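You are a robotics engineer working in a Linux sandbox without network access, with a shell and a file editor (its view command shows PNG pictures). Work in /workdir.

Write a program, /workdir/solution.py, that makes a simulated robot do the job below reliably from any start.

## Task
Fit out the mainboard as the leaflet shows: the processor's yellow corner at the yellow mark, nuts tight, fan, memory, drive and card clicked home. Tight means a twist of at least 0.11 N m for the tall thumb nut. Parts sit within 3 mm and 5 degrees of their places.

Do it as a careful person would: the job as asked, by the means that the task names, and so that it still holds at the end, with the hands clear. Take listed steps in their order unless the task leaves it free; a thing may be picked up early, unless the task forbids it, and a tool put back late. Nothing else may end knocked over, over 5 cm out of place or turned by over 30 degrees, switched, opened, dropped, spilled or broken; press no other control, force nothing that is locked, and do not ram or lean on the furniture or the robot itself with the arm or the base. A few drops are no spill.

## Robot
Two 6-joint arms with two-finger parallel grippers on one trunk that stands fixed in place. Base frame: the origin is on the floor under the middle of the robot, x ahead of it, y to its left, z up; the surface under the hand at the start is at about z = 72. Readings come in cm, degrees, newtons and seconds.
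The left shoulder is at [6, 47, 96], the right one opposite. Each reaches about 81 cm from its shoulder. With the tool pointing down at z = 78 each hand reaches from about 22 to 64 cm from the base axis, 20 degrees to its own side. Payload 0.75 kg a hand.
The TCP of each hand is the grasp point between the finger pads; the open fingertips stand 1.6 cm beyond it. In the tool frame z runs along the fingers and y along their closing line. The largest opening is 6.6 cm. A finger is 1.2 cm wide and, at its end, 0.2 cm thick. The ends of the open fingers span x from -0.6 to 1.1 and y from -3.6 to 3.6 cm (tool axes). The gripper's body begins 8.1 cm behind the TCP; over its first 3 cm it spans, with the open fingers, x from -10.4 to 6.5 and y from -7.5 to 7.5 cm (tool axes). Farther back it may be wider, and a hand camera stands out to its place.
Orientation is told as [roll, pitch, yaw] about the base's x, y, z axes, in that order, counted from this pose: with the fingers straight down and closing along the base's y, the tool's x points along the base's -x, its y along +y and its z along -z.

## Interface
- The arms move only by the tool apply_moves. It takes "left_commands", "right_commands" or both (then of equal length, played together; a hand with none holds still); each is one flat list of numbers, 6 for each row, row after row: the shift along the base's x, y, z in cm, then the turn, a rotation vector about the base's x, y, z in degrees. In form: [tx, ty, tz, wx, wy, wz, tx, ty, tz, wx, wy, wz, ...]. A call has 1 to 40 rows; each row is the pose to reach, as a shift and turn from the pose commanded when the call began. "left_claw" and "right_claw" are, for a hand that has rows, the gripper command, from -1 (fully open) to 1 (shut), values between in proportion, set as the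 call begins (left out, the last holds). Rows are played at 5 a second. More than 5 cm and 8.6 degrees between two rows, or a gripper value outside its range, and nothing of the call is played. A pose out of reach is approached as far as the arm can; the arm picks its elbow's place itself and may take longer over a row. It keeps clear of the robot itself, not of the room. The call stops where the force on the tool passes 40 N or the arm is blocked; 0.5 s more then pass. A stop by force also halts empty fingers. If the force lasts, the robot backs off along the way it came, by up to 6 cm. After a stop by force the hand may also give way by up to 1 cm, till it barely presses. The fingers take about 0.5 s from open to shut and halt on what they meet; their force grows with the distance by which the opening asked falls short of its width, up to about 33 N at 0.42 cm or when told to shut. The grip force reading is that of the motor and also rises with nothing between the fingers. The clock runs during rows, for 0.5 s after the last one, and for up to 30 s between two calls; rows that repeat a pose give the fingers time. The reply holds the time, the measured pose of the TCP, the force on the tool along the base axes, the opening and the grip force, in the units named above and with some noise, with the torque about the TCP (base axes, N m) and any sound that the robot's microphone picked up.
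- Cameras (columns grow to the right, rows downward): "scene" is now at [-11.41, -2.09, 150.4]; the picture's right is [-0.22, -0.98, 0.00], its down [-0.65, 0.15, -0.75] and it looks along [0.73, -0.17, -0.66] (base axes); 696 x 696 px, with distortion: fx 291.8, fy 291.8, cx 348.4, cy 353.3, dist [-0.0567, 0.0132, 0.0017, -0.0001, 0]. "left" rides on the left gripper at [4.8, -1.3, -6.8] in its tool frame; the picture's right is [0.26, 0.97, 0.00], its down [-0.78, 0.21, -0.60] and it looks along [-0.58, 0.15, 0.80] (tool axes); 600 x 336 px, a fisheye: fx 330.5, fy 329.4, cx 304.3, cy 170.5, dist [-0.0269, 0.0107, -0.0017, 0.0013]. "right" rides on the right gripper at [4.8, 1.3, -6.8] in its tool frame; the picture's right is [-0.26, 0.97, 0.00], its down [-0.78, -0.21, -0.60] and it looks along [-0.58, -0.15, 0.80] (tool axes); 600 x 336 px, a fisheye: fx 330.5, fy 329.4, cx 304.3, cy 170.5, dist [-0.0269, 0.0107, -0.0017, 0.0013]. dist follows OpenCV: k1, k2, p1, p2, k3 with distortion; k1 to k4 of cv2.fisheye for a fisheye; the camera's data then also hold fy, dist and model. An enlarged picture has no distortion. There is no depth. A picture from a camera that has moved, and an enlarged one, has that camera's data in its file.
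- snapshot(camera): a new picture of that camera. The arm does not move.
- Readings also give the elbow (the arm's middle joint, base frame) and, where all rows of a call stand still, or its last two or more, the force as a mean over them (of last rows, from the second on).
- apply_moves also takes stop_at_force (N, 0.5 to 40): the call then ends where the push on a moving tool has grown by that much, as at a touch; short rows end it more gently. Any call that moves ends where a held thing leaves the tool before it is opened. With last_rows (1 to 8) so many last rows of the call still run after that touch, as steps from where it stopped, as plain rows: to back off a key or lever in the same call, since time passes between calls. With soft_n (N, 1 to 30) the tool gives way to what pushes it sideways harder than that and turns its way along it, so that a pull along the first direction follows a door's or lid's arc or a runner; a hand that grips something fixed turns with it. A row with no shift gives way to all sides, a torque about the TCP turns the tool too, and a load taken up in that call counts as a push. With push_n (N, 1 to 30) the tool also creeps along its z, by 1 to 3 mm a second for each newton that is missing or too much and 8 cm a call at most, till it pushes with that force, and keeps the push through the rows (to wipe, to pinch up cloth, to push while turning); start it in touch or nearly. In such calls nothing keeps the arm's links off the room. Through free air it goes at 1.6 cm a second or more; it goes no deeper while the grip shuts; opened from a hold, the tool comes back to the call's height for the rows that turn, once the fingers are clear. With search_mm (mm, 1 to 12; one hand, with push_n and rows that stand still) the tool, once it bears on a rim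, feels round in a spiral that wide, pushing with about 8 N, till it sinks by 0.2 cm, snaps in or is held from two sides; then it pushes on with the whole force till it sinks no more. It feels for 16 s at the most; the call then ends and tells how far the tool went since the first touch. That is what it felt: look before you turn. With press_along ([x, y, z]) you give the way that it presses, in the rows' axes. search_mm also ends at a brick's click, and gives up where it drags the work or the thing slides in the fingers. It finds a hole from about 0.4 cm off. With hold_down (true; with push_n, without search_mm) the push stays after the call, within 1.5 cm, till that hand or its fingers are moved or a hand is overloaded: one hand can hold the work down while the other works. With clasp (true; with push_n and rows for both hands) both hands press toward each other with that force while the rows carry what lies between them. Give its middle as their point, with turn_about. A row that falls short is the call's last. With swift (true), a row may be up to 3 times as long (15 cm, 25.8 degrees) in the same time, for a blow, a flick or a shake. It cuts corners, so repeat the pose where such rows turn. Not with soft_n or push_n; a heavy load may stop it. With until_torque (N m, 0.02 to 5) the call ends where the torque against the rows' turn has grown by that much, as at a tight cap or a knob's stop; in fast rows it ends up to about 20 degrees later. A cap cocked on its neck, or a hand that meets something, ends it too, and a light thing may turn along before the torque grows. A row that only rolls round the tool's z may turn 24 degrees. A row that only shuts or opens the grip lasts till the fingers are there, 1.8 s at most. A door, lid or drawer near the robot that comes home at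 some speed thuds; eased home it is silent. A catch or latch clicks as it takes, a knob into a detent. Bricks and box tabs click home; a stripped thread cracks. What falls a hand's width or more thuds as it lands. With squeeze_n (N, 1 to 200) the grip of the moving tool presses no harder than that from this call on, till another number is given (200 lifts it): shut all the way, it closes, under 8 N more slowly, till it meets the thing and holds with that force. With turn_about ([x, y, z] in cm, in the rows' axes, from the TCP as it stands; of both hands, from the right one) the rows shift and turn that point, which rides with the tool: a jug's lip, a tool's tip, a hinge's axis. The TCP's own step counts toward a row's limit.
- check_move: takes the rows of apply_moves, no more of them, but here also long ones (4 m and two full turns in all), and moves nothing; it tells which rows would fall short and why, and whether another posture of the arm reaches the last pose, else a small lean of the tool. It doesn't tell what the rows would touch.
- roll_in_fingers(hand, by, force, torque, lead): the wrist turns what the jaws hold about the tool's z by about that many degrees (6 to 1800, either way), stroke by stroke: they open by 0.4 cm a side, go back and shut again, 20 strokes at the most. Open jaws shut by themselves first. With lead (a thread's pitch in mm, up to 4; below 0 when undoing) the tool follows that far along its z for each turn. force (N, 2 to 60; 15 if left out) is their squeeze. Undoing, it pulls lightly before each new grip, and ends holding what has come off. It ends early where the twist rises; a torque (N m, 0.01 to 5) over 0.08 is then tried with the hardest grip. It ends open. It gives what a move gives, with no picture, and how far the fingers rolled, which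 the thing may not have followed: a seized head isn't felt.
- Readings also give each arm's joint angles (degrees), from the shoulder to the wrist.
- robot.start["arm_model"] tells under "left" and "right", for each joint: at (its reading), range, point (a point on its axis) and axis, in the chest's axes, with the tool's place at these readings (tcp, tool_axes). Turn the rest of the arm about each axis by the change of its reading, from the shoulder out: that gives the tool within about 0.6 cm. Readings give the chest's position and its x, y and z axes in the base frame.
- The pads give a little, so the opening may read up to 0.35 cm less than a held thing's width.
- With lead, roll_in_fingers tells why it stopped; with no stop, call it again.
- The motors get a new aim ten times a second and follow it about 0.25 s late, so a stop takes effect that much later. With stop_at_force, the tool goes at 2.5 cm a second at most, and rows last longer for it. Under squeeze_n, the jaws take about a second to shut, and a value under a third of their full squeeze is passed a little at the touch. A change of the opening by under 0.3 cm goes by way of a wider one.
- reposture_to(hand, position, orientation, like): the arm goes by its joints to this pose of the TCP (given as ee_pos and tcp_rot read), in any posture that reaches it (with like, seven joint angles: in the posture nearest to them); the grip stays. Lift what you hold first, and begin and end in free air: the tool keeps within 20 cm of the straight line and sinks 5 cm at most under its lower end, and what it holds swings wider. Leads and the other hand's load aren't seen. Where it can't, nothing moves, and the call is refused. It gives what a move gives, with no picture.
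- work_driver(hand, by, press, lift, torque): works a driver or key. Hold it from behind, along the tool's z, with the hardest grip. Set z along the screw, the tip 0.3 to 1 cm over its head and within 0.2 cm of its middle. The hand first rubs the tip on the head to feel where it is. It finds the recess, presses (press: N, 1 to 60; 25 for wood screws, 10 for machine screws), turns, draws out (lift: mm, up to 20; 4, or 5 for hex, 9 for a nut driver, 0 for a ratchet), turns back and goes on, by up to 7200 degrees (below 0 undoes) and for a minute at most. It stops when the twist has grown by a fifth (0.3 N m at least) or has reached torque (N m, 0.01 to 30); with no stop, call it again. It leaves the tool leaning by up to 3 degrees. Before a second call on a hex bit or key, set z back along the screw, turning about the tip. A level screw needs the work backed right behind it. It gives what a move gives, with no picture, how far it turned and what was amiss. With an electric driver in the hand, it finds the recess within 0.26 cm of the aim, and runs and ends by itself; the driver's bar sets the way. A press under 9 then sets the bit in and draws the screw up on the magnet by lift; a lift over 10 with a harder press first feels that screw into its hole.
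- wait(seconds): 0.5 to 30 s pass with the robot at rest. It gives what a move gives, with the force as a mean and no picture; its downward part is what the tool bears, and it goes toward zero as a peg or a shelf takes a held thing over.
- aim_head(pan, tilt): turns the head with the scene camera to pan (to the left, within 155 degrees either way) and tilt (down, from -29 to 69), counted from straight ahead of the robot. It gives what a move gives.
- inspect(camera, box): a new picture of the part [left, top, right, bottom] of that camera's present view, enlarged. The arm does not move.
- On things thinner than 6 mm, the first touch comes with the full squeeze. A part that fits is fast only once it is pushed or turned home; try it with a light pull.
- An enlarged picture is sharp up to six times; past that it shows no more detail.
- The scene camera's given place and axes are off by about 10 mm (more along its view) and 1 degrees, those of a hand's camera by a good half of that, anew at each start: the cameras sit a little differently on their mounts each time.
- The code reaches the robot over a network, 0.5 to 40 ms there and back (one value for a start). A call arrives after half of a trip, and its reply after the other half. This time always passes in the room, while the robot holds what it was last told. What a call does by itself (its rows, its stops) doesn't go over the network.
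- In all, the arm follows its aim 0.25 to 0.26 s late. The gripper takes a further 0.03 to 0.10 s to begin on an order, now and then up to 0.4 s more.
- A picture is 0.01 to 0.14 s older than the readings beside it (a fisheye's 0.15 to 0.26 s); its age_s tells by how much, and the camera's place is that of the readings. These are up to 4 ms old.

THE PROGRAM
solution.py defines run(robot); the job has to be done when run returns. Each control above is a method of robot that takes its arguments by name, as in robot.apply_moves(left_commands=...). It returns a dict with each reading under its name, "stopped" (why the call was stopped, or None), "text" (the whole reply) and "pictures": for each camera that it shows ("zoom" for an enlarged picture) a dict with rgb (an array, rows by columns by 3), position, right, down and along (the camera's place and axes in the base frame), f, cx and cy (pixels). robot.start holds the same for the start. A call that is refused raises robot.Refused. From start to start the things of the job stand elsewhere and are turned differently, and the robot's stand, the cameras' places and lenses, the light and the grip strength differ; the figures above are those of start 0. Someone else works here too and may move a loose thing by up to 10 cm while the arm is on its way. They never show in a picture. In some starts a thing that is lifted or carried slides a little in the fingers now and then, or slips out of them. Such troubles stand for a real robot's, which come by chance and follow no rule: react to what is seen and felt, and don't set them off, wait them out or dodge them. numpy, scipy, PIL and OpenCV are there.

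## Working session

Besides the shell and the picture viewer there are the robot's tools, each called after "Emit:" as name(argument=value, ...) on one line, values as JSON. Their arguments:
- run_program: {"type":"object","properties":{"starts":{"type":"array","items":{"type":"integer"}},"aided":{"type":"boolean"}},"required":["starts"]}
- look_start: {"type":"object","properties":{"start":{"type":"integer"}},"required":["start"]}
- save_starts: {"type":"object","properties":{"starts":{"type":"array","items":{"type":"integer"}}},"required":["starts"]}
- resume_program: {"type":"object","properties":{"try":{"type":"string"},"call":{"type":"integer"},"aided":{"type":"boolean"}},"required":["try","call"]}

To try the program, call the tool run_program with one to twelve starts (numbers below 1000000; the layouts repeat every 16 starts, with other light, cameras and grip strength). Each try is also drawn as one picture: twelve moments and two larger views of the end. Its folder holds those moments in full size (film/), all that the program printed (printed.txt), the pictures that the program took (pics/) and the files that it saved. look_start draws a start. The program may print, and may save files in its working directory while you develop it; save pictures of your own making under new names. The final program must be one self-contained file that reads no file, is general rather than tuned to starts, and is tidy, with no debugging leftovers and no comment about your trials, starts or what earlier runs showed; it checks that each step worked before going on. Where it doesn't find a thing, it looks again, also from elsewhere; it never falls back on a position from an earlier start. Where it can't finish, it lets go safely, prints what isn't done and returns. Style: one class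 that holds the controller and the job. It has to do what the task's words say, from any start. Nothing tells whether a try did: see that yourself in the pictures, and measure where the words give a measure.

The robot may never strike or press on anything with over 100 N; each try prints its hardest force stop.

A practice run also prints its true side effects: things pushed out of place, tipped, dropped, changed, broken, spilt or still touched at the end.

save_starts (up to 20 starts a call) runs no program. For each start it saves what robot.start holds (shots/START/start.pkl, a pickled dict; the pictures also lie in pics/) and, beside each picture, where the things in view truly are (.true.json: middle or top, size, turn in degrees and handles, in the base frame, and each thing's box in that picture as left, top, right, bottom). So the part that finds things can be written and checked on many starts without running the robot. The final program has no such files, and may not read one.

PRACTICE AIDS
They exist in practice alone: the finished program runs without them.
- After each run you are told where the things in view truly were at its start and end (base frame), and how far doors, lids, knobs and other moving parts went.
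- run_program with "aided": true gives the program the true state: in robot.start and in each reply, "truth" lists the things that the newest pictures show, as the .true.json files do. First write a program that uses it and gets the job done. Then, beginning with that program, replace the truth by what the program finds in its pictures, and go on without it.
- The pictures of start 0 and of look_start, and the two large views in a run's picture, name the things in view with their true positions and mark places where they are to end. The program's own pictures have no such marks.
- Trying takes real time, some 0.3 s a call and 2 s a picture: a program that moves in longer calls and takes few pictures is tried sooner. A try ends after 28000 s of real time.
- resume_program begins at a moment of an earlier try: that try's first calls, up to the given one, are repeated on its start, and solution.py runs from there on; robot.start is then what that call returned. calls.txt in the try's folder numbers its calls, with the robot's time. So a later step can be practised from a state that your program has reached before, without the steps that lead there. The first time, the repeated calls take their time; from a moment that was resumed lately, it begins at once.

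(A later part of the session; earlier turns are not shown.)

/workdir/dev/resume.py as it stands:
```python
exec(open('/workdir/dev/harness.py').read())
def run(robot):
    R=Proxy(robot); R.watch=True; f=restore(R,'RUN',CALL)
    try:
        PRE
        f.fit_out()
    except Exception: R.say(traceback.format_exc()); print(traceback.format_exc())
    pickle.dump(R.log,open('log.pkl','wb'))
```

```bash
cd /workdir; cat src/f_*.py
```

```text
# ---------------------------------------------------------------- the controller and the job

# What keeps the joints from their aims: their sag and their dead bands (degrees), the arm's weight and a load (N).
LAG = np.r_[0, -.7, np.zeros(4), .14, 1.2, .3, .08, .16, .11, 4, 0]
LAG_DOUBT = np.r_[.03, .5, .3, .3, .3, .05, .04, .15, .07, .04, .05, .04, 2, 0]
LAG_DRIFT = np.r_[.04, .35, .2, .2, .2, .05, .02, .12, .04, .02, .02, .02, 0, 0]
LAG_NOISE = np.array([.07, .2, .12, .12, .12, .15])
LOAD = 13
STIFFNESS = np.array([3.2, 4.5, 4.5, 1, 1, .3])
DETOUR = 4
# What is unknown of each arm: its base's pose, its joints' zeros, its camera's mount, and a rest that varies with posture.
BASE, ZEROS, MOUNT_ERROR, REST = (slice(k, k + 6) for k in (0, 6, 12, 18))
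ERRORS = np.r_[1.2, 1.2, 1.2, .2, .2, 1.2, 1.5, 1, 1, 3, 2, 3, .4, .4, .8, .6, .6, .6, .07, .07, .07, .2, .2, .2]


class Fitter:
    """Fits out the mainboard. It works in the mainboard's frame, and learns each arm's errors from its pictures."""

    def __init__(self, robot):
        self.robot, self.reply = robot, robot.start
        self.scene, self.base, self.snaps, self.move = None, np.eye(4), 0, None
        self.board, self.kit, self.room = shape(mainboard()), shape(kit_board()), shape(surroundings(), 50)
        self.bench = [(self.board, np.eye(4)), (self.kit, np.eye(4))]
        self.kinds = parts()
        self.things = [Record(kind=kind, form=kind.form, pose=None, near=kind.home[:3, 3], grip=None, done=False)
                       for kind in self.kinds for _ in kind.places]
        chest = pose(self.reply['chest position'], np.transpose(self.reply['chest axes']))
        self.left, self.right = self.hands = [self.new_hand(side, chest) for side in ('left', 'right')]

    def new_hand(self, side, chest):
        arm, camera = arm_of(self.reply['arm_model'][side], chest), view_of(self.reply['pictures'][side])
        tool = self.read_tool(side)
        return Record(side=side, arm=arm, camera=camera, mount=inv(tool) @ camera.pose, aim=tool,
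                      q=inverse(arm, tool)[0], row=None, lag=LAG.copy(), lag_doubt=np.diag(LAG_DOUBT ** 2),
                      gap=OPEN, grasp=None, held=None, source=None, error=np.zeros(24), doubt=np.diag(ERRORS ** 2), seen_at=np.zeros(6))

    # ------------------------------------------------------------ where the hands are

    def read_tool(self, side):
        turn = Rotation.from_euler('xyz', self.reply[side + '_tcp_rot'], degrees=True).as_matrix()
        return pose(self.reply[side + '_ee_pos'], turn @ DOWN)

    def tool(self, hand, q=None, error=None):
        """The true pose of the tool at the given (or present) joint readings."""
        q, error = hand.q if q is None else q, hand.error if error is None else error
        return offset(error[BASE]) @ self.base @ nudge(forward(hand.arm, q + error[ZEROS])[0], error[REST])

    def joints(self, hand, T):
        """The joint readings at which the tool truly is at T, and the room that the arm has there."""
        flange = nudge(inv(offset(hand.error[BASE]) @ self.base) @ T, -hand.error[REST])
        return inverse(hand.arm, flange, hand.error[ZEROS])

    def eye(self, hand, error=None):
        """The pose of the hand's camera in the tool's frame."""
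        return hand.mount @ offset((hand.error if error is None else error)[MOUNT_ERROR])

    # ------------------------------------------------------------ moving

    def command(self, paths, **options):
        """Plays rows of joint aims for one hand or both; tells why they were stopped, if they were."""
        length = max(len(path) for _, path in paths)
        for first in range(0, length, 40):
            for hand, path in paths:
                aims = [forward(hand.arm, path[min(k, len(path) - 1)])[0] for k in range(first, min(first + 40, length))]
                options[hand.side + '_commands'] = np.ravel([step_to(T, hand.aim) for T in aims]).tolist()
                options[hand.side + '_claw'] = 1 - 2 * hand.gap / OPEN
                hand.aim, hand.row = aims[-1], path[-1]
            self.take_in(self.robot.apply_moves(**options))
            stopped = self.reply['stopped'] or 'out of reach' in self.reply['text'] and 'out of reach'
            if stopped or 'push_n' in options:
                for hand, _ in paths:
                    self.take_over(hand)
            if stopped:
                return stopped

    def take_in(self, reply):
        self.reply, self.snaps = reply, self.snaps + ('snap' in reply['text'].partition('heard:')[2])
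        for hand in self.hands:
            q = np.array(reply[hand.side + '_joint angles'])[JOINTS]
            rest = reply[hand.side + '_ee_pos'] - forward(hand.arm, q)[0][:3, 3]
            hand.q = q + np.linalg.pinv(jacobian(hand.arm, q)[:3], 0.15) @ rest

    def take_over(self, hand):
        """Sets the commanded pose anew, to the one at which the arm rests where it is."""
        hand.row, before = self.aim_for(hand, hand.q), hand.q
        hand.aim = forward(hand.arm, hand.row)[0]
        turn = Rotation.from_matrix(hand.aim[:3, :3] @ DOWN).as_euler('xyz', degrees=True)
        self.take_in(self.robot.reposture_to(hand=hand.side, position=hand.aim[:3, 3].tolist(), orientation=turn.tolist(),
                                             like=self.reply[hand.side + '_joint angles']))
        self.say('took over', hand.q - before)  #DEV

    def lag_terms(self, hand, q, heading):
        """How each cause of lag adds to the lead that the joints need at q, going the way of heading."""
        lift = jacobian(hand.arm, q)[2] / (100 * DEG * STIFFNESS)
        return np.c_[np.eye(6), np.diag(heading * np.ones(6)), lift, lift]

    def aim_for(self, hand, q, heading=0):
        return q + self.lag_terms(hand, q, heading) @ hand.lag

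    def lead_rows(self, hand, path, exact):
        """Rows that draw the joints along a path in spite of their lag; exact ones take up the slack first."""
        steps = np.diff([hand.q, *path], axis=0)
        headings = np.sign(steps) * (np.abs(steps).sum(0) / 0.1).clip(0, 1)
        rows = [self.aim_for(hand, q, heading) for q, heading in zip(path, headings)]
        before = [self.aim_for(hand, hand.q, headings[0])] * exact
        return before + rows + rows[-1:] * 3, headings[-1]

    def follow(self, hand, path, exact=False):
        """Moves through free air along joint rows, comes to rest with the joints unloaded, and learns their lag."""
        rows, heading = self.lead_rows(hand, path, exact)
        drift = np.abs(path[-1] - hand.q).max() / 60 + 0.01
        stopped = self.command([(hand, rows + [self.aim_for(hand, path[-1])])])
        if stopped:
            raise RuntimeError(stopped)
        hand.lag_doubt += np.diag(LAG_DRIFT ** 2) * drift
        terms = self.lag_terms(hand, path[-1], heading)
        noise = np.diag((LAG_NOISE * (1 if exact else 2)) ** 2 + 100 * (np.abs(heading) < 1))
        gain = hand.lag_doubt @ terms.T @ inv(terms @ hand.lag_doubt @ terms.T + noise)
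        hand.lag = hand.lag + gain @ (path[-1] - hand.q)
        hand.lag_doubt = hand.lag_doubt - gain @ terms @ hand.lag_doubt
        self.say('    follow', int(exact), len(path), 'miss', place(self.tool(hand), TIP) - place(self.tool(hand, path[-1]), TIP), 'dq', hand.q - path[-1], heading.round(1), 'lag', hand.lag[[1, 2, 3, 4, 7, 8, 12]])  #DEV

    def straight(self, hand, goal, speed, start=None):
        """Joint rows for a straight line of the tool, at a speed in cm a second."""
        start = self.tool(hand) if start is None else start
        step = step_to(goal, start)
        count = int(max(np.linalg.norm(step[:3]) * 5 / speed, np.linalg.norm(step[3:]) / 6)) + 1
        return self.joints(hand, np.array([nudge(start, step * (k + 1) / count) for k in range(count)]))[0]

    def slide(self, hand, goal, speed=4):
        return self.follow(hand, self.straight(hand, goal, speed), exact=speed < 10)

    def come_down(self, hand, goal, point, within):
        """Lowers the tool to a pose, again if need be, till a point of it is within bounds along the axes of approach."""
        axes = approach(goal)
        for _ in range(4):
            if (self.tool(hand) - goal)[:3, 3] @ axes[:, 2] < 0.2:
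                self.slide(hand, shifted(goal, 0.7 * axes[:, 2]))
            self.slide(hand, goal)
            miss = np.linalg.norm((place(goal, point) - place(self.tool(hand), point)) @ axes / within)
            if miss < 1:
                break
        return miss

    def sweep(self, hand, start, end):
        """Joint rows between two postures, as few as the limits on a row allow."""
        for count in range(int(np.abs(end - start).max() / 12) + 1, 200):
            path = np.linspace(start, end, count + 1)
            poses = [forward(hand.arm, q)[0] for q in path]
            steps = np.array([step_to(b, a) for a, b in zip(poses, poses[1:])])
            if np.linalg.norm(steps[:, :3], axis=1).max() < 3.2 and np.linalg.norm(steps[:, 3:], axis=1).max() < 7:
                return path[1:]

    def standing(self, but=None):
        """The shapes and poses of all that stands on the table."""
        return self.bench + [(thing.form, thing.pose) for thing in self.things if thing.pose is not None and thing is not but]

    def clearance(self, points, but=None, wide=1.0):
        return min(distance(form, T, points, wide) for form, T in [(self.room, np.eye(4)), *self.standing(but)])

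    def body(self, hand):
        """Points on the gripper and on what it holds, in the tool's frame."""
        points = gripper_points(self.opening(hand))
        return points if hand.held is None else np.r_[points, place(hand.held.grip, hand.held.kind.skin)]

    def within_reach(self, hand, T):
        """T, drawn toward the shoulder as far as the arm needs."""
        inward = unit((place(self.base, hand.arm.shoulder) - T[:3, 3]) * [1, 1, 0])
        tries = np.array([shifted(T, inward * k) for k in np.arange(0, 15, .25)])
        return tries[np.argmax(self.joints(hand, tries)[1] > 0)]

    def route(self, hand, goal):
        """Joint rows to a pose, as low as keeps the gripper and its load clear on the way."""
        start, body, best = self.tool(hand), self.body(hand), None
        wanted = min(1.2, *(0.8 * self.clearance(place(T, body), wide=2.5) for T in (start, goal)))
        low, high = sorted((start[2, 3], goal[2, 3]))
        for level in (low, high, high + 3, high + 6, high + 10, high + 15):
            up, over = (self.within_reach(hand, shifted(T, max(level - T[2, 3], 0) * Z)) for T in (start, goal))
            path = list(self.sweep(hand, *self.joints(hand, np.array([up, over]))[0]))
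            if level > start[2, 3]:
                path = [*self.straight(hand, up, 12), *path]
            if level > goal[2, 3]:
                path = [*path, *self.straight(hand, goal, 12, over)]
            clear = min(self.clearance(place(self.tool(hand, q), body), wide=2.5) for q in path)
            if best is None or clear > best[0]:
                best = clear, np.array(path)
            if clear >= wanted:
                break
        return best[1]

    def parking(self, hand):
        return self.base @ pose(hand.arm.shoulder + [19, 0, 4], DOWN)

    def park(self, *hands):
        self.command([(hand, self.route(hand, self.parking(hand))) for hand in hands])

    def travel(self, hand, goal):
        """Goes to a pose in free air, after the other hand has made room."""
        other = self.other(hand)
        if other.held is None and np.linalg.norm(step_to(self.tool(other), self.parking(other))[:3]) > 8:
            self.park(other)
        return self.follow(hand, self.route(hand, goal))

    def other(self, hand):
        return self.left if hand is self.right else self.right

    # ------------------------------------------------------------ seeing

    def picture(self, hand, points=None):
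        """A picture from a hand's camera, enlarged about the given points, with the camera's pose as known."""
        hand.camera.pose = self.tool(hand) @ self.eye(hand)
        if points is None:
            view = view_of(self.robot.snapshot(camera=hand.side)['pictures'][hand.side])
        else:
            view = view_of(self.robot.inspect(camera=hand.side, box=frame(hand.camera, points))['pictures']['zoom'])
        view.pose, view.gain = hand.camera.pose, hand.camera.gain
        return view

    def learn(self, hand, where, find):
        """Corrects the arm's errors from a shape that is found in a picture, and whose pose there depends on them."""
        prior = where(hand.error)
        slopes = np.transpose([step_to(where(hand.error + 0.01 * e), prior) / 0.01 for e in np.eye(24)])
        cov = slopes @ hand.doubt @ slopes.T + spread(0.01, 0.05)
        found = find(prior, cov)
        self.say('learn', round(found.support, 2), round(found.seen), step_to(found.pose, prior))  #DEV
        if found.support < 0.5:
            return False
        gain = hand.doubt @ slopes.T @ inv(cov)
        for _ in range(3):
            hand.error = hand.error + gain @ step_to(found.pose, where(hand.error)) * 0.97
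        hand.doubt = hand.doubt - gain @ (cov - found.cov) @ gain.T
        return True

    def find_fingers(self, hand, views):
        """Learns how the camera sits on the hand from the pose of the open fingers that suits all the views best."""
        jaws, backdrop = shape(fingers(OPEN)), [(shape([box(500, 500, (60, 61), WHITE)], 1000), np.eye(4))]
        for view in views:
            view.pose = hand.mount

        def find(prior, cov):
            guesses = [fit(view, jaws, prior, cov, backdrop, 6).pose for view in views]
            rounds = [[refine(view, jaws, guess, prior, cov, backdrop, (3, 2)) for view in views] for guess in guesses]
            return max(max(rounds, key=lambda fits: sum(f.support for f in fits)), key=lambda f: f.support)

        return self.learn(hand, lambda error: hand.mount @ inv(self.eye(hand, error)), find)

    def look(self, hand, points=None):
        """Takes a picture and, if the mainboard is in it, sharpens what is known of the hand's pose."""
        view = self.picture(hand, points)
        kept = np.exp(-np.abs(hand.q - hand.seen_at).max() / 25 - 0.05)
        fading = np.r_[np.ones(18), np.full(6, kept)]
        hand.error, hand.seen_at = hand.error * fading, hand.q
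        hand.doubt = hand.doubt * np.outer(fading, fading) + np.diag((1 - fading ** 2) * ERRORS ** 2)
        jaws, view.placed = shape(fingers(self.opening(hand))), False
        view.jaws = jaws, self.tool(hand)
        others = self.in_the_way(view)
        edges = outline(view, self.board, np.eye(4), others, count=200)
        if (np.abs(edges.points[:, :2]).max(1) < 11).sum() * edges.gap > 1000:
            for _ in range(2):
                view.placed = self.learn(hand, lambda error: view.pose @ inv(self.tool(hand, None, error) @ self.eye(hand, error)),
                                         lambda prior, cov: fit(view, self.board, prior, cov, others))
                if view.placed:
                    break
                hand.doubt[REST, REST] += spread(0.3, 1)
        view.pose = hand.camera.pose = self.tool(hand) @ self.eye(hand)
        view.jaws = jaws, self.tool(hand)
        balance(view, self.bench, self.in_the_way(view))
        hand.camera.gain = view.gain
        return view

    def vantage(self, hand, target, away, twist=0):
        """A pose from which the hand's camera sees a point from about so far away, or None."""
        eye, out = self.eye(hand)[:3, 3], target - place(self.base, hand.arm.shoulder)
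        poses, costs = [], []
        for lean in (0, 15, 30, 45):
            for roll in (0, -30, 30, -60, 60):
                turn = pose(turn=np.arctan2(out[1], out[0]) / DEG * Z) @ pose(turn=-lean * Y) @ pose(turn=DOWN)
                turn = turn @ pose(turn=(twist + roll) * Z)
                for extra in (0, 4, 8, 14):
                    poses.append(shifted(turn, target - place(turn, eye + unit(TIP + X - eye) * (away + extra))))
                    costs.append(lean / 30 + abs(roll) / 30 + extra / 4)
        costs, body = costs + self.reach_cost(hand, np.array(poses)), self.body(hand)
        return next((poses[k] for k in np.argsort(costs)
                     if np.isfinite(costs[k]) and self.clearance(place(poses[k], body)) > 2.9), None)

    def calibrate(self, hand):
        """Looks at the fingers, and at the mainboard from several sides, till the arm's errors are known."""
        views, seen = [view_of(self.robot.start['pictures'][hand.side]), self.picture(hand)], 0
        for twist, away in ((-50, 24), (50, 19), (0, 21), (-80, 20), (80, 23)):
            self.travel(hand, self.vantage(hand, BOARD_TOP * Z, away, twist))
            if views and self.find_fingers(hand, views + [self.picture(hand)]):
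                views = []
            seen += not views and self.look(hand).placed
            if seen == 2:
                return
        raise RuntimeError(f"the {hand.side} camera doesn't find the mainboard")

    def opening(self, hand):
        return hand.gap if hand.held is None else self.reply[hand.side + '_finger_gap']

    def holder(self, thing):
        return next((hand for hand in self.hands if hand.held is thing), None)

    def pose_of(self, thing):
        holder = self.holder(thing)
        return thing.pose if holder is None else self.tool(holder) @ thing.grip

    def in_the_way(self, view, but=None):
        """The shapes that may hide something in a view."""
        found = [(thing.form, self.pose_of(thing)) for thing in self.things if thing is not but]
        found += [(shape(gripper(self.opening(hand)), 9), self.tool(hand)) for hand in self.hands
                  if hand.held and view.pose is not hand.camera.pose]
        found = [(form, T) for form, T in found
                 if T is not None and in_picture(view, project(view, place(T, form.corners)), -20).any()]
        return found + ([view.jaws] if view.jaws else [])

    # ------------------------------------------------------------ finding the mainboard and the parts

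    def scene_view(self, middle):
        """An enlarged picture from the head of the region round a point."""
        box = frame(self.scene, middle + [(x, y, z) for x, y in square(16, 17) for z in (-1, 3)])
        view = view_of(self.robot.inspect(camera='scene', box=box)['pictures']['zoom'])
        view.pose, view.gain, view.middle = self.scene.pose, self.scene.gain, middle
        return view

    def find_board(self):
        """Sets up the mainboard's frame from the head's pictures, and gives the pictures."""
        for pan in (None, 0, -25, 25):
            if pan is not None:
                self.take_in(self.robot.aim_head(pan=pan, tilt=50))
            self.scene = view_of(self.robot.snapshot(camera='scene')['pictures']['scene'])
            found = search(self.scene, self.board, [0 * Z], 360, np.array([45, 0, TABLE + KIT_TOP]), 40)
            self.say('board', found.score)  #DEV
            if found.score > 0.15:
                break
        else:
            raise RuntimeError("the mainboard isn't in sight")
        given, bench, cov, views = self.scene.pose, shape(mainboard() + kit_board()), spread(1, 1.5), []
        for middle in REGIONS:
            self.scene.pose = inv(found.pose) @ self.scene.pose
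            views.append(self.scene_view(middle))
            found = fit(views[-1], bench, np.eye(4), cov)
            cov = found.cov
        self.scene.pose = inv(found.pose) @ self.scene.pose
        level = pose(turn=step_to(given, self.scene.pose)[5] * Z)
        ray = -place(level, self.scene.pose[:3, 3])
        self.base = inv(shifted(level, given[:3, 3] + ray * (TABLE - given[2, 3]) / ray[2]))
        for view in views:
            view.pose = self.scene.pose
        return views

    def lookouts(self, near, views):
        """Ever more pictures in which a thing may be: the given ones, one round where it was, and some from the hands."""
        yield from sorted(views, key=lambda view: np.linalg.norm(view.middle - near))
        yield self.scene_view(near)
        for middle in (near, *(region - 6 * X for region in REGIONS)):
            hand = min(self.hands, key=lambda hand: np.linalg.norm(place(self.base, hand.arm.shoulder) - middle))
            hand.gap, outlook = OPEN, self.vantage(hand, middle, 32)
            if outlook is not None:
                self.travel(hand, outlook)
                yield Record(**vars(self.look(hand)), middle=middle)

    def come_to_rest(self, thing, T, view):
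        """Settles how far from the camera a thing is: it stands in a holder or rests on what is under it."""
        ray = place(T, thing.form.centre) - view.pose[:3, 3]
        low = shifted(T, ray * (KIT_TOP - T[2, 3]) / ray[2])
        if T[2, 2] > 0.99 and np.linalg.norm(HOLDERS - low[:2, 3], axis=1).min() < 0.6:
            return pose(low[:3, 3], step_to(T, np.eye(4))[5] * Z)
        return lower_along(thing.form, T, ray, height_map(self.standing(thing)))

    def find(self, thing, views):
        """Looks for a thing in one picture after another."""
        for view in self.lookouts(thing.near, views):
            for turns, period in thing.kind.rests:
                found = search(view, thing.form, turns, period, view.middle, 20, self.in_the_way(view, thing))
                self.say('search', thing.kind.name, view.middle, len(turns), round(float(found.score), 2))  #DEV
                if found.score > 0.2:
                    thing.pose = self.come_to_rest(thing, found.pose, view)
                    self.say('found', thing.pose[:3, 3], step_to(thing.pose, np.eye(4))[3:])  #DEV
                    return
        raise RuntimeError(f"a {thing.kind.name} isn't in sight")

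    def survey(self, views):
        """Finds the parts that have yet to be fitted, and checks those that were found before."""
        for view in views:
            balance(view, self.bench, self.in_the_way(view))
        self.scene.gain = views[0].gain
        loose = [thing for thing in self.things if not thing.done]
        for thing in loose:
            if thing.pose is not None:
                thing.near = np.r_[thing.pose[:2, 3], KIT_TOP]
                view = min(views, key=lambda view: np.linalg.norm(view.middle - thing.near))
                found = judge(view, thing.form, thing.pose, spread(0.4, 1), spread(0.6, 8), self.in_the_way(view, thing))
                thing.pose = self.come_to_rest(thing, found.pose, view) if found.score > 0.2 else None
        for thing in loose:
            if thing.pose is None:
                self.find(thing, views)
```

```bash
cd /workdir; sed -n 1,215p src/g_*.py
```

```text
    # ------------------------------------------------------------ planning

    def reach_cost(self, hand, T):
        """What it costs the arm to work at tool poses and just above them; infinite where it can't."""
        room = np.minimum(self.joints(hand, T)[1], self.joints(hand, shifted(T, 4 * Z))[1])
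        return np.where((room > 3) & (T[..., 2, 2] < -0.5), (12 / room.clip(3)) ** 2, np.inf)

    def crowding(self, T, gap, but):
        """What it costs that the gripper is near other things at T; infinite where it would touch them."""
        clear = self.clearance(place(shifted(T, 0.4 * Z), gripper_points(gap)), but)
        return 0.1 / clear if clear > 0.15 else np.inf

    def ways(self, hand, thing, at, skew=0):
        """For each grasp of a thing at a pose: its least cost, and the thing's like pose and the skew that go with it."""
        kind = thing.kind
        choices = [(T, angle) for T in at @ kind.turns for angle in np.unique(np.linspace(-skew, skew, 5))]
        tools = np.array([T @ pose(turn=angle * Z) for T, angle in choices]) @ np.array([g.pose for g in kind.grasps])[:, None]
        costs = self.reach_cost(hand, tools) + [abs(angle) / 3 for _, angle in choices]
        costs[np.abs(tools[..., 2, 1]) > 0.55] = np.inf
        best = np.zeros(len(costs), int)
        for g, row in enumerate(costs):
            for best[g] in np.argsort(row)[:np.isfinite(row).sum()]:
                row[best[g]] += self.crowding(tools[g, best[g]], kind.grasps[g].gap, thing)
                if np.isfinite(row[best[g]]):
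                    break
        return Record(cost=costs[np.arange(len(costs)), best] + [g.cost for g in kind.grasps], choice=[choices[k] for k in best])

    def free_spots(self, thing):
        """Upright poses on the blue board or the pedestal where a thing has room, the handiest for both arms first."""
        kind, heights = thing.kind, height_map(self.standing(thing))
        spots = np.array([PEDESTAL] + [(x, y) for x in np.arange(-13, 10) for y in np.arange(-30, 31)])
        middle = height_at(heights, spots[:, None] + square(.7, .7))
        level = middle.max(1)
        firm = (middle.min(1) == level) & ((np.abs(level - KIT_TOP) < 0.01) | (np.arange(len(spots)) == 0))
        shoulders = np.array([place(self.base, hand.arm.shoulder)[:2] for hand in self.hands])
        order = np.argsort(np.linalg.norm(spots[:, None] - shoulders, axis=2).max(1))
        turns = np.array([pose(turn=yaw * Z) for yaw in np.arange(0, 360 / len(kind.turns), 15)])
        poses = np.array([pose((*spots[k], level[k])) for k in order if firm[k]])[:, None] @ turns
        low, high = kind.form.low.min(0) - 0.6, kind.form.high.max(0) + 0.6
        foot = np.array([(x, y, 0, 1) for x in np.linspace(low[0], high[0], 12) for y in np.linspace(low[1], high[1], 12)])
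        under = height_at(heights, np.einsum('syij,fj->syfi', poses[..., :2, :], foot)).max(-1)
        return poses[under < poses[..., 2, 3] + 0.01][:200000 // (len(kind.turns) * len(kind.grasps))]

    def by_way_of_the_table(self, thing, take, give, limit):
        """The best move that sets a thing down where it can be taken up in a better way, if it costs less than limit."""
        kind, spots = thing.kind, self.free_spots(thing)
        if not len(spots):
            return None
        tools = (spots[:, None] @ kind.turns)[:, :, None] @ np.array([grasp.pose for grasp in kind.grasps])
        there = np.stack([self.reach_cost(hand, tools) for hand in self.hands], 1)
        ease = 0.7 * np.array([grasp.cost for grasp in kind.grasps])
        legs = [(there + np.array([way.cost - less for way in ways])[:, None]).reshape(len(spots), -1)
                for ways, less in ((take, ease), (give, 0))]
        total = legs[0].min(1) + legs[1].min(1) + DETOUR
        for k in np.argsort(total)[:min(300, (total < limit).sum())]:
            picks = [np.unravel_index(leg[k].argmin(), there.shape[1:]) for leg in legs]
            if np.isfinite(sum(self.crowding(tools[k, t, g], kind.grasps[g].gap, thing) for _, t, g in picks)):
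                h, t, g = picks[0]
                return Record(cost=total[k], h=h, g=g, to=spots[k] @ kind.turns[t], last=False, meeting=None)

    def meeting(self, grasps):
        """Where the left and the right hand can both hold a thing with these grasps: its pose and the cost."""
        axes = np.array([grasp.pose[:3, 2] for grasp in grasps])
        down, across = unit(axes[0] + axes[1]), unit(axes[0] - axes[1])
        upright = inv(pose(grasps[0].pose[:3, 3], np.c_[np.cross(across, down), -across, -down]))
        poses = np.array([self.base @ pose((x, y, TABLE + 19), yaw * Z) @ pose(turn=-lean * Y) @ upright
                          for x in (28, 33, 38) for y in (-8, 0, 8) for yaw in (-25, 0, 25) for lean in (0, 15)])
        costs = sum(self.reach_cost(hand, poses @ grasp.pose) + self.reach_cost(hand, poses @ grasp.pose @ pose(-8 * Z))
                    for hand, grasp in zip(self.hands, grasps)) / 2
        return poses[costs.argmin()], costs.min()

    def from_hand_to_hand(self, thing, take, give, limit):
        """The best move in which one hand passes a thing to the other, if it costs less than limit."""
        grasps = thing.kind.grasps
        jaws = {gap: shape(gripper(gap), 9) for gap in {size for grasp in grasps for size in (grasp.width, grasp.gap)}}
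        total, best = np.array([take[h].cost[:, None] + give[1 - h].cost for h in (0, 1)]) + DETOUR + 2, None
        for h, g, second in zip(*np.unravel_index(np.argsort(total, None), total.shape)):
            if not total[h, g, second] < limit:
                break
            pair = grasps[g], grasps[second]
            if 0.35 > pair[0].pose[:3, 2] @ pair[1].pose[:3, 2] > -0.35 and all(
                    apart(jaws[a.width], a.pose, place(b.pose @ pose(-back * Z), gripper_points(size))) > 0.4
                    for a, b in (pair, pair[::-1]) for size, back in ((b.width, 0), (b.gap, 0), (b.gap, 1.5))):
                meeting, cost = self.meeting(pair[::1 - 2 * h])
                if total[h, g, second] + cost < limit:
                    limit = total[h, g, second] + cost - 0.5
                    best = Record(cost=limit + 0.5, h=h, g=g, to=give[1 - h].choice[second][0], last=True,
                                  meeting=meeting, regrasp=pair[1])
        return best

    def plan(self, thing, goal):
        """The next move of a thing: straight to its goal, from hand to hand, or by way of the table."""
        kind = thing.kind
        take = [self.ways(hand, thing, thing.pose, kind.skew) for hand in self.hands]
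        give = [self.ways(hand, thing, goal) for hand in self.hands]
        cost = np.array([a.cost + b.cost for a, b in zip(take, give)]) - [grasp.cost for grasp in kind.grasps]
        h, g = np.unravel_index(np.where(np.isnan(cost), np.inf, cost).argmin(), cost.shape)
        move = Record(cost=cost[h, g], h=h, g=g, to=give[h].choice[g][0], last=True, meeting=None)
        if kind.stands and move.cost > DETOUR:
            move = self.by_way_of_the_table(thing, take, give, move.cost) or move
        if move.cost > 3 * DETOUR:
            move = self.from_hand_to_hand(thing, take, give, move.cost) or move
        move.thing, move.hand, move.grasp = thing, self.hands[move.h], kind.grasps[move.g]
        thing.pose, move.skew = take[move.h].choice[move.g]
        return move

    # ------------------------------------------------------------ taking and putting

    def sight(self, hand, thing, shift, turn, margin=None):
        """Looks at a thing and corrects its pose, which is known to about so many cm and degrees unless it was disturbed."""
        corners = place(self.pose_of(thing), thing.kind.skin)
        view = self.look(hand, margin and (corners[:, None] + margin * np.r_[np.eye(3), -np.eye(3)]).reshape(-1, 3))
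        prior, holder, tool = self.pose_of(thing), self.holder(thing), self.tool(hand)
        if holder is hand:
            covs = [spread_about(place(tool, TIP), prior, tool, [a, .05, a], [1, b, 1]) for a, b in ((shift, turn), (.6, 12))]
        else:
            covs = [spread_about(corners.mean(0), prior, np.eye(4), a, b) for a, b in ((shift, turn), (.5 + shift, 8))]
        found = judge(view, thing.form, prior, *covs, self.bench + self.in_the_way(view, thing))
        self.say('sight', thing.kind.name, view.placed, found.rival, found.count, step_to(found.pose, prior))  #DEV
        self.show(view, thing, found.pose, prior)  #DEV
        if found.support < (0.3 if holder else 0.4):
            raise RuntimeError(f"the {thing.kind.name} isn't where it was")
        if holder:
            thing.grip = inv(self.tool(holder)) @ found.pose
        else:
            thing.pose = found.pose
        return step_to(found.pose @ pose(thing.form.centre), prior @ pose(thing.form.centre))

    def set_gap(self, hand, gap):
        hand.gap = gap
        self.command([(hand, [hand.row])])

    def set_load(self, hand, thing):
        hand.held = thing
        hand.lag[LOAD], hand.lag_doubt[LOAD], hand.lag_doubt[:, LOAD] = 0, 0, 0
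        if thing:
            hand.lag[LOAD], hand.lag_doubt[LOAD, LOAD] = thing.kind.weight, (0.5 * thing.kind.weight) ** 2

    def grips(self, hand):
        return 0.8 * hand.grasp.width - 0.15 < self.reply[hand.side + '_finger_gap'] < hand.grasp.width + 0.4

    def over(self, thing, tool, more):
        """The tool's pose, drawn back till the fingertips clear a thing by so much."""
        up = approach(tool)[:, 2]
        near = place(self.pose_of(thing), thing.kind.skin) - place(tool, TIP)
        return shifted(tool, up * ((near @ up)[np.abs(near @ approach(tool)[:, 0]) < 3].max(initial=0) + more))

    def close_on(self, hand, thing, grasp, skew=0):
        """Brings the open fingers down round a thing, looking on the way, and shuts them."""
        def target():
            return self.pose_of(thing) @ pose(turn=skew * Z) @ grasp.pose

        self.come_down(hand, self.over(thing, target(), 0.6), TIP, (.3, .3, 1))
        self.sight(hand, thing, .15, 1, 2)
        miss = self.come_down(hand, target(), TIP, (.2, min(.2, (grasp.gap - grasp.width) / 4), min(.3, thing.form.high[:, 2].max() / 3)))
        self.say('at grasp', step_to(target(), self.tool(hand)))  #DEV
        if miss > 3:
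            raise RuntimeError(f"the fingers don't get round the {thing.kind.name}")
        self.set_gap(hand, 0)
        self.say('gap', self.reply[hand.side + '_finger_gap'], self.reply[hand.side + '_grip_force'])  #DEV
        if not self.grips(hand):
            raise RuntimeError(f'the fingers missed the {thing.kind.name}')
        tip = pose(TIP)
        free = step_to(inv(self.tool(hand)) @ target() @ tip, tip) * [1, 0, 1, 0, 1, 0]
        return nudge(tip, free) @ inv(grasp.pose @ tip)

    def pick(self, move):
        """Takes up a thing, unless a closer look calls for a new plan."""
        hand, thing = move.hand, move.thing
        hand.grasp, hand.gap = move.grasp, OPEN if move.skew else move.grasp.gap
        self.travel(hand, self.over(thing, thing.pose @ pose(turn=move.skew * Z) @ move.grasp.pose, 2.6))
        level = np.abs(thing.pose[2, :3]).max() > 0.9995
        change = self.sight(hand, thing, .5, (1, 1, 2) if level else 4)
        if np.linalg.norm(change[:3]) > 1.5 or np.linalg.norm(change[3:]) > 6:
            return
        thing.grip = self.close_on(hand, thing, move.grasp, move.skew)
        hand.source, thing.pose = self.tool(hand) @ thing.grip, None
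        self.set_load(hand, thing)
        self.slide(hand, shifted(self.tool(hand), 2.5 * Z))
        self.sight(hand, thing, .1, 1, 2)

    def hand_over(self, move):
        """Passes the held thing to the other hand, in free air."""
        giver, taker, thing = move.hand, self.other(move.hand), move.thing
        taker.grasp, taker.gap = move.regrasp, move.regrasp.gap
        self.travel(giver, move.meeting @ inv(thing.grip))
        self.sight(giver, thing, .1, 1)
        self.travel(taker, self.pose_of(thing) @ move.regrasp.pose @ pose(-8 * Z))
        self.sight(taker, thing, .6, 3)
        self.slide(taker, self.over(thing, self.pose_of(thing) @ move.regrasp.pose, 2.5), 8)
        self.sight(taker, thing, .25, 2)
        thing.grip, taker.source = self.close_on(taker, thing, move.regrasp), thing.kind.home
        self.set_load(giver, None)
        self.set_load(taker, thing)
        self.set_gap(giver, move.grasp.gap)
        self.slide(giver, self.tool(giver) @ pose(-8 * Z), 6)
        self.park(giver)
        self.sight(taker, thing, .15, 2)

    def bear_down(self, hand, to, force):
        """Lowers the held thing toward a pose and presses it down with about that force."""
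        path, count = self.straight(hand, to @ inv(hand.held.grip), 2), int(force / 5) + 1
        tip = forward(hand.arm, path[-1])[0][:3, :3] @ TIP
        lead = (lever(tip) @ jacobian(hand.arm, path[-1]))[2] * -force / (100 * DEG * STIFFNESS)
        rows = self.lead_rows(hand, path, True)[0][:-3]
        rows = [*np.linspace(hand.row, rows[0], int(np.abs(rows[0] - hand.row).max() / 3) + 2)[1:-1], *rows]
        rows += [rows[-1] + lead * (k + 1) / count for k in range(count)]
        self.press(hand, rows + rows[-1:] * 2)
        self.say('down', force, step_to(to, self.pose_of(hand.held)), self.reply[hand.side + '_force'])  #DEV

    def feel_in(self, hand, force):
        """Feels round for the place right under the held thing, and pushes it in."""
        down = inv(offset(hand.error[BASE]) @ self.base)[:3, :3] @ -Z
        self.press(hand, [hand.row] * 3, push_n=force, search_mm=4, press_along=down.tolist())
```

```bash
cd /workdir; sed -n 216,420p src/g_*.py
```

```text
    def press(self, hand, rows, **options):
        """Plays rows in touch with the mainboard, which may shift a little under them."""
        self.command([(hand, rows)], **options)
        for each in self.hands:
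            each.doubt[BASE, BASE] += spread((1, 1, 0), (0, 0, 3)) * (0.2 if options else 0.03) ** 2
        if not self.grips(hand):
            raise RuntimeError('the fingers lost their hold')

    def relax(self, hand):
        self.command([(hand, np.linspace(hand.row, self.aim_for(hand, hand.q), 4)[1:])])

    def line_up(self, hand, to, height):
        """Brings the held thing right above a pose."""
        thing = hand.held
        self.travel(hand, shifted(to, (height + 2) * Z) @ inv(thing.grip))
        self.sight(hand, thing, .08, 1, 3)
        self.come_down(hand, shifted(to, (height + 0.8) * Z) @ inv(thing.grip), thing.grip[:3, 3], (.3, .3, .6))
        self.sight(hand, thing, .06, .7, 2)
        self.say('settled', step_to(shifted(to, (height + .8) * Z), self.pose_of(thing)))  #DEV

    def let_go(self, hand):
        thing = hand.held
        self.relax(hand)
        thing.pose = self.pose_of(thing)
        self.set_load(hand, None)
        self.set_gap(hand, hand.grasp.gap)
        self.slide(hand, self.over(thing, self.tool(hand), 1))

    def sits(self, thing, goal):
        """Whether a thing is seen to be down in its place."""
        off = min((step_to(self.pose_of(thing) @ turn, goal) for turn in thing.kind.turns), key=lambda step: abs(step[5]))
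        self.say('sits', off)  #DEV
        return np.hypot(*off[:2]) < 0.17 and off[2] < 0.55 * thing.kind.entry and np.hypot(*off[3:5]) < 3.5 and (
            abs(off[5]) < 3 or len(thing.kind.turns) > 4)

    def click_home(self, hand, goal):
        """Presses the held thing down ever harder till it is heard to snap in."""
        thing, snaps = hand.held, self.snaps
        self.bear_down(hand, goal, 1)
        for force in (8, 15, 22):
            if self.snaps == snaps and force == 15 and self.pose_of(thing)[2, 3] > goal[2, 3] + 0.35:
                self.feel_in(hand, 10)
            if self.snaps == snaps:
                here = self.pose_of(thing)
                self.bear_down(hand, shifted(here, min(goal[2, 3] - here[2, 3], 0) * Z), force)
        return self.snaps > snaps

    def lay_in(self, hand, goal):
        """Lowers the held thing into its place, and feels for the place if the thing stays on its rim."""
        thing = hand.held
        self.bear_down(hand, goal, 1)
        for feel in (True, False):
            self.relax(hand)
            self.sight(hand, thing, .08, 1, 3)
            if self.sits(thing, goal):
                return True
            if feel:
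                self.feel_in(hand, 6)

    def put(self, hand, move):
        """Sets the held thing down as planned, and tells whether it is now in its place."""
        thing, kind = move.thing, move.thing.kind
        self.line_up(hand, move.to, kind.entry if move.last else 0.1)
        checkpoint(self, 'lined')  #DEV
        if not move.last:
            self.bear_down(hand, move.to, 1)
        elif not (self.click_home if kind.clicks else self.lay_in)(hand, move.to):
            raise RuntimeError(f"the {kind.name} doesn't go home")
        thing.done = move.last and kind.clicks
        self.let_go(hand)
        self.sight(hand, thing, .15, 1.5, 2)
        if thing.done: self.sits(thing, move.to)  #DEV
        if thing.done or move.last and self.sits(thing, move.to):
            thing.done, thing.pose = True, move.to

    def put_back(self, hand):
        """Returns the held thing to where it came from."""
        self.travel(hand, shifted(hand.source, 2.5 * Z) @ inv(hand.held.grip))
        self.bear_down(hand, hand.source, 1)
        self.let_go(hand)

    # ------------------------------------------------------------ screwing

    def stance(self, thing):
        """The hand, and its most upright pose, with which the fingers can roll all the way round a nut's head."""
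        rolls = np.array([pose(turn=angle * Z) @ pose(-TIP) for angle in range(0, 360, 30)])
        options = [(hand, lean, pose(thing.pose[:3, 3] + NUT_GRIP * Z, way * Z) @ pose(turn=lean * Y) @ pose(turn=DOWN) @ rolls)
                   for hand in self.hands for lean in range(0, 45, 5) for way in range(0, 360 if lean else 1, 15)]
        costs = [np.median(self.reach_cost(hand, poses)) + (lean / 12) ** 2 + (hand is not self.move.hand) for hand, lean, poses in options]
        for k in np.argsort(costs)[:np.isfinite(costs).sum()]:
            hand, lean, poses = options[k]
            points = place(pose(-SCREW_TRAVEL * Z), np.concatenate([place(T, gripper_points(NUT_GAP)) for T in poses]))
            self.say('stance', hand.side, lean, self.clearance(points, thing))  #DEV
            if self.clearance(points, thing) > -0.05:
                return hand, min(poses, key=lambda T: abs(self.joints(hand, T)[0][5] + 130 * hand.arm.sense))
        raise RuntimeError('no hand can turn the nut')

    def swivel(self, hand, point, angle, gap, wait=0):
        """Sets the fingers and rolls the last joint to an angle, while the wrist keeps them on the upright through a point."""
        path = np.tile(hand.q, (int(abs(angle - hand.q[5]) / 24) + 2, 1))
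        path[:, 5], hand.gap = np.linspace(hand.q[5], angle, len(path)), gap
        for q in path:
            T = self.tool(hand, q)
            slopes = (lever(T[:3, :3] @ TIP) @ jacobian(hand.arm, q))[:2, 3:5]
            q[3:5] += np.linalg.solve(slopes, (point - place(T, TIP))[:2])
        rows = [np.r_[hand.row[:3], row[3:]] for row in self.lead_rows(hand, path, False)[0]]
        self.command([(hand, rows[:1] * wait + rows[1:-3])], swift=True)

    def screw_down(self, thing):
        """Runs a nut down its stud stroke by stroke, and goes on till the shut fingers slip on it several times over."""
        hand, stance = self.stance(thing)
        hand.gap, grip, twists, turned = NUT_GAP, thing.pose[:3, 3] + NUT_GRIP * Z, [], 0
        self.travel(hand, shifted(stance, 2.5 * Z))
        self.look(hand, grip + [(x, y, -3) for x, y in square(5, 5)])
        self.come_down(hand, stance, TIP, .2)
        while len(twists) < 4 and turned < 4500:
            span = 35 if twists else 168 if turned < 2200 else 85
            self.swivel(hand, grip, -span * hand.arm.sense, NUT_GAP, 2 * (span < 168))
            aim = grip - min(turned / 2600, 1) * SCREW_TRAVEL * Z
            if np.linalg.norm(place(self.tool(hand), TIP) - aim) > 0.25:
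                self.come_down(hand, shifted(self.tool(hand), aim - place(self.tool(hand), TIP)), TIP, (.25, .25, .15))
            self.swivel(hand, grip, span * hand.arm.sense, 0, 2 * (span < 168))
            twist = STIFFNESS[5] * (span - hand.arm.sense * self.reply[hand.side + '_joint angles'][6])
            twists += [twist] * bool(twist > 0.08 and turned > 1300)
            turned += 2 * span
            self.say('stroke', span, round(twist, 3), round(span - hand.arm.sense * hand.q[5], 2), round(np.dot(self.reply[hand.side + '_wrist_torque'], self.read_tool(hand.side)[:3, 2]), 3), place(self.tool(hand), TIP) - aim, self.reply[hand.side + '_finger_gap'], self.reply[hand.side + '_grip_force'], self.nut_truth(thing))  #DEV
        self.set_gap(hand, NUT_GAP)
        self.slide(hand, self.over(thing, self.tool(hand), 1))
        thing.pose = seated = shifted(thing.pose, -SCREW_TRAVEL * Z)
        self.sight(hand, thing, .2, 1, 2)
        self.sits(thing, seated)  #DEV
        thing.pose = seated
        self.say('twists', np.array(twists))  #DEV

    # ------------------------------------------------------------ the job

    def recover(self, patient):
        """Gets the hands clear after a mishap. Unless it is patient with a thing that is still held, it looks round anew."""
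        for hand in self.hands:
            self.take_over(hand)
            if hand.held and not self.grips(hand):
                hand.held.near = np.r_[self.pose_of(hand.held)[:2, 3], KIT_TOP]
                self.set_load(hand, None)
            if hand.gap == 0 and not hand.held:
                self.set_gap(hand, hand.grasp.gap)
            if self.clearance(place(self.tool(hand), self.body(hand))) < 1.5:
                self.slide(hand, self.within_reach(hand, shifted(self.tool(hand), 2.5 * Z)))
        holder = next((hand for hand in self.hands if hand.held), None)
        if holder and not patient:
            self.put_back(holder)
        if not (holder and patient):
            self.park(*self.hands)
            self.survey([self.scene_view(middle) for middle in REGIONS])

    def advance(self, kind, goal):
        """Makes the next move that brings a part of this kind to its place."""
        if not any(hand.held for hand in self.hands):
            self.move = min((self.plan(thing, goal) for thing in self.things if thing.kind is kind and not thing.done),
                            key=lambda move: move.cost)
            self.say('PLAN', kind.name, self.move.hand.side, round(self.move.cost, 1), 'pitch', self.move.grasp.pitch, self.move.grasp.shift, 'skew', self.move.skew, self.move.last, self.move.meeting is not None and (self.move.regrasp.pitch, self.move.regrasp.shift))  #DEV
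            if np.isinf(self.move.cost):
                raise RuntimeError(f'no hand can get at the {kind.name}')
            self.pick(self.move)
        if self.move.hand.held and self.move.meeting is not None:
            self.hand_over(self.move)
        if self.holder(self.move.thing):
            self.put(self.holder(self.move.thing), self.move)

    def install(self, kind, goal):
        """Brings a part of this kind to its place, trying again after mishaps."""
        mishaps, self.move = 0, None
        for _ in range(12):
            try:
                self.advance(kind, goal)
            except (RuntimeError, self.robot.Refused) as mishap:
                mishaps += 1
                print(f'Fitting the {kind.name}: {mishap}')
                self.say('MISHAP', mishap); assert mishaps < 7  #DEV
                self.recover(patient=mishaps % 3 > 0)
            if self.move and self.move.thing.done:
                return self.move.thing
        raise RuntimeError(f"the {kind.name} can't be fitted")

    def prepare(self):
        for hand in self.hands:
            self.take_over(hand)
        self.command([(hand, self.sweep(hand, hand.q, self.joints(hand, self.parking(hand))[0])) for hand in self.hands])
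        self.survey(self.find_board())
        for hand in self.hands[::-1]:
            self.calibrate(hand)

    def fit_out(self):
        for kind in self.kinds:
            for goal in kind.places:
                if any(thing.done and thing.kind is kind and np.linalg.norm((thing.pose - goal)[:2, 3]) < 1 for thing in self.things): continue  #DEV
                checkpoint(self, kind.name)  #DEV
                thing = self.install(kind, goal)
                if kind.name == 'nut':
                    checkpoint(self, 'screw')  #DEV
                    self.screw_down(thing)
        self.park(*self.hands)
```

```bash
cd /workdir; cat dev/harness.py; cat solution.py; cat tools/res.sh
```

```text
exec(open('/workdir/dev/lib.py').read())
exec(compile(''.join(open(f).read() for f in sorted(glob.glob('/workdir/src/[f-y]_*.py'))), 'fitter', 'exec'))
import traceback
class Proxy:
    def __init__(s, robot):
        s.robot, s.start, s.Refused, s.log, s.n = robot, robot.start, robot.Refused, [], 0
        s.file = open('log.txt', 'w'); s.t0 = time.time(); s.now = robot.start.get('time_s', 0)
    def say(s, *a): print(f'[{s.n} {s.now:.0f}s]', *a, file=s.file, flush=True)
    def __getattr__(s, name):
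        def call(**k):
            r = getattr(s.robot, name)(**k); s.n += 1; s.now = r.get('time_s', s.now)
            s.log.append((name, k, {a: b for a, b in r.items() if a != 'pictures'}))
            if name not in ('snapshot', 'inspect'):
                odd = [l for l in r['text'].split('\n') if not l.startswith(('time_s', 'left_', 'right_', 'chest', 'head pan', 'left joints allow', 'right joints allow'))]
                odd = [l.replace('(the readings are from after the stop); the commanded pose is now the measured one', '') for l in odd if l and not l.startswith('stops so far')]
                if odd: s.say(name, odd)
            return r
        return call
def truth_things(f, truth):
    b = np.array([t['centre'] for t in truth if t['name'] == 'test mainboard'][0]); B = pose([b[0], b[1], 72])
    return B, [(KIND[t['name']], inv(B) @ true_pose(t), t) for t in truth if t['name'] in KIND]
def _say(self, *a): self.robot.say(*a)
def _show(self, view, thing=None, T=None, prior=None):
    v = Record(**vars(view) | dict(rgb=cv2.imencode('.png', view.rgb.astype(np.uint8))[1], blurred={}, jaws=None))
    pickle.dump((v, thing and thing.kind.name, T, prior, [(t.kind.name, self.pose_of(t)) for t in self.things if t is not thing], [(self.tool(h), self.opening(h), h.held is thing) for h in self.hands if h.camera.pose is view.pose]), open(f'view_{self.robot.n:04d}.pkl', 'wb'))
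    things = [(self.board, np.eye(4))] + ([(thing.form, T)] if thing is not None else []) + ([view.jaws] if view.jaws else [])
    cv2.imwrite(f'ov_{self.robot.n:04d}.jpg', overlay(view, things, self.in_the_way(view, thing)[:-1] + self.bench[1:], s=1, count=400), [1, 92])
Fitter.say, Fitter.show = _say, _show
def _nut_truth(self, thing):
    if not getattr(self.robot, 'watch', False): return ''
    x = [x for x in self.robot.snapshot(camera=self.move.hand.side)['truth'] if x['name'] == 'tall thumb nut']
    p = place(inv(self.base), thing.pose[:3, 3]); a = min(x, key=lambda a: np.linalg.norm(np.array(a['centre']) - p), default=None)
    return a and (a['centre'], a['yaw'])
Fitter.nut_truth = _nut_truth
def checkpoint(f, name=''):
    class Pk(pickle.Pickler):
        def persistent_id(s, o):
            for k in f.kinds:
                if o is k: return ('kind', k.name)
                if o is k.form: return ('form', k.name)
    d = {k: v for k, v in f.__dict__.items() if k not in ('robot', 'bench', 'room', 'board', 'kit', 'kinds')}
    for v in [f.scene] + [h.camera for h in f.hands]: v.blurred = {}; v.rgb = np.zeros(v.rgb.shape, np.uint8)
    d['reply'] = {k: v for k, v in f.reply.items() if k != 'pictures'}
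    import gzip
    with gzip.open(f'state_{f.robot.n}.pkl', 'wb') as o: Pk(o).dump(d)
    f.say('checkpoint', name)
def restore(R, run, call):
    import gzip
    f = Fitter.__new__(Fitter); f.kinds = parts(); K = {k.name: k for k in f.kinds}
    class Up(pickle.Unpickler):
        def persistent_load(s, p): return K[p[1]] if p[0] == 'kind' else K[p[1]].form
    f.__dict__.update(Up(gzip.open(glob.glob(f'/workdir/runs/{run}*/state_{call}.pkl')[0], 'rb')).load())
    f.robot = R; R.n = call; R.now = f.reply['time_s']
    f.board, f.kit, f.room = shape(mainboard()), shape(kit_board()), shape(surroundings(), 50); f.bench = [(f.board, np.eye(4)), (f.kit, np.eye(4))]
    return f
def aided_start(R):
    f = Fitter(R); B, TH = truth_things(f, R.start['truth']); f.base = inv(B)
    for k, T, t in TH: next(x for x in f.things if x.kind.name == k and x.pose is None).pose = T
    return f
exec(open('/workdir/dev/harness.py').read())
def run(robot):
    R=Proxy(robot); R.watch=True; f=self=restore(R,'031',126); thing=f.move.thing
    def tq(): return round(np.dot(self.reply[hand.side + '_wrist_torque'], self.read_tool(hand.side)[:3, 2]), 3)
    try:
        hand, stance = self.stance(thing)
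        hand.gap, grip, turned = NUT_GAP, thing.pose[:3, 3] + NUT_GRIP * Z, 0
        self.travel(hand, shifted(stance, 2.5 * Z))
        self.look(hand, grip + [(x, y, -3) for x, y in square(5, 5)])
        self.come_down(hand, stance, TIP, .2)
        for n,span in enumerate([168]*7+[35]*2+[168]*2+[35]*5+[12]*4+[168]+[35]*2):
            self.swivel(hand, grip, -span * hand.arm.sense, NUT_GAP, 2 * (span < 168)); back=tq()
            aim = grip - min(turned / 2600, 1) * SCREW_TRAVEL * Z
            if np.linalg.norm(place(self.tool(hand), TIP) - aim) > 0.3:
                self.come_down(hand, shifted(self.tool(hand), aim - place(self.tool(hand), TIP)), TIP, (.25, .25, .25))
            self.swivel(hand, grip, span * hand.arm.sense, 0, 2 * (span < 168)); t=[tq()]; q=[hand.row[5]-hand.q[5]]
            if n>=5:
                for i in range(3): self.take_in(R.wait(seconds=.5)); t.append(tq()); q.append(hand.row[5]-hand.q[5])
            turned += 2 * span
            self.say('stroke', span, turned, back, np.array(t), np.array(q), place(self.tool(hand), TIP) - aim, self.reply[hand.side + '_finger_gap'], self.nut_truth(thing) if n>4 else '')
        self.say(self.reply['text'])
    except Exception: R.say(traceback.format_exc()); print(traceback.format_exc())
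    pickle.dump(R.log,open('log.pkl','wb'))
#!/bin/bash
# res.sh run call [pre]
python - "$@" <<'P'
import sys
s=open('/workdir/dev/resume.py').read().replace('RUN',sys.argv[1]).replace('CALL',sys.argv[2]).replace('PRE',sys.argv[3] if len(sys.argv)>3 else 'pass')
open('/workdir/solution.py','w').write(s)
P
```

```bash
cd /workdir; for r in 018 024; do echo == $r; ls runs/${r}_start3 | head -20; grep -n -i "roll" runs/${r}_start3/calls.txt | head; grep -n -i -A6 "roll" runs/${r}_start3/printed.txt | head -60; done
```

```text
== 018
calls.txt
film
film.png
log.txt
ov_0090.jpg
ov_0098.jpg
ov_0101.jpg
ov_0104.jpg
ov_0107.jpg
pics
printed.txt
solution.py
state_96.pkl
97:97 225.1 s roll_in_fingers
100:100 258.3 s roll_in_fingers
103:103 293.5 s roll_in_fingers
106:106 318.0 s roll_in_fingers
== 024
calls.txt
film
film.png
log.txt
ov_0159.jpg
pics
printed.txt
solution.py
205:205 473.3 s roll_in_fingers
```

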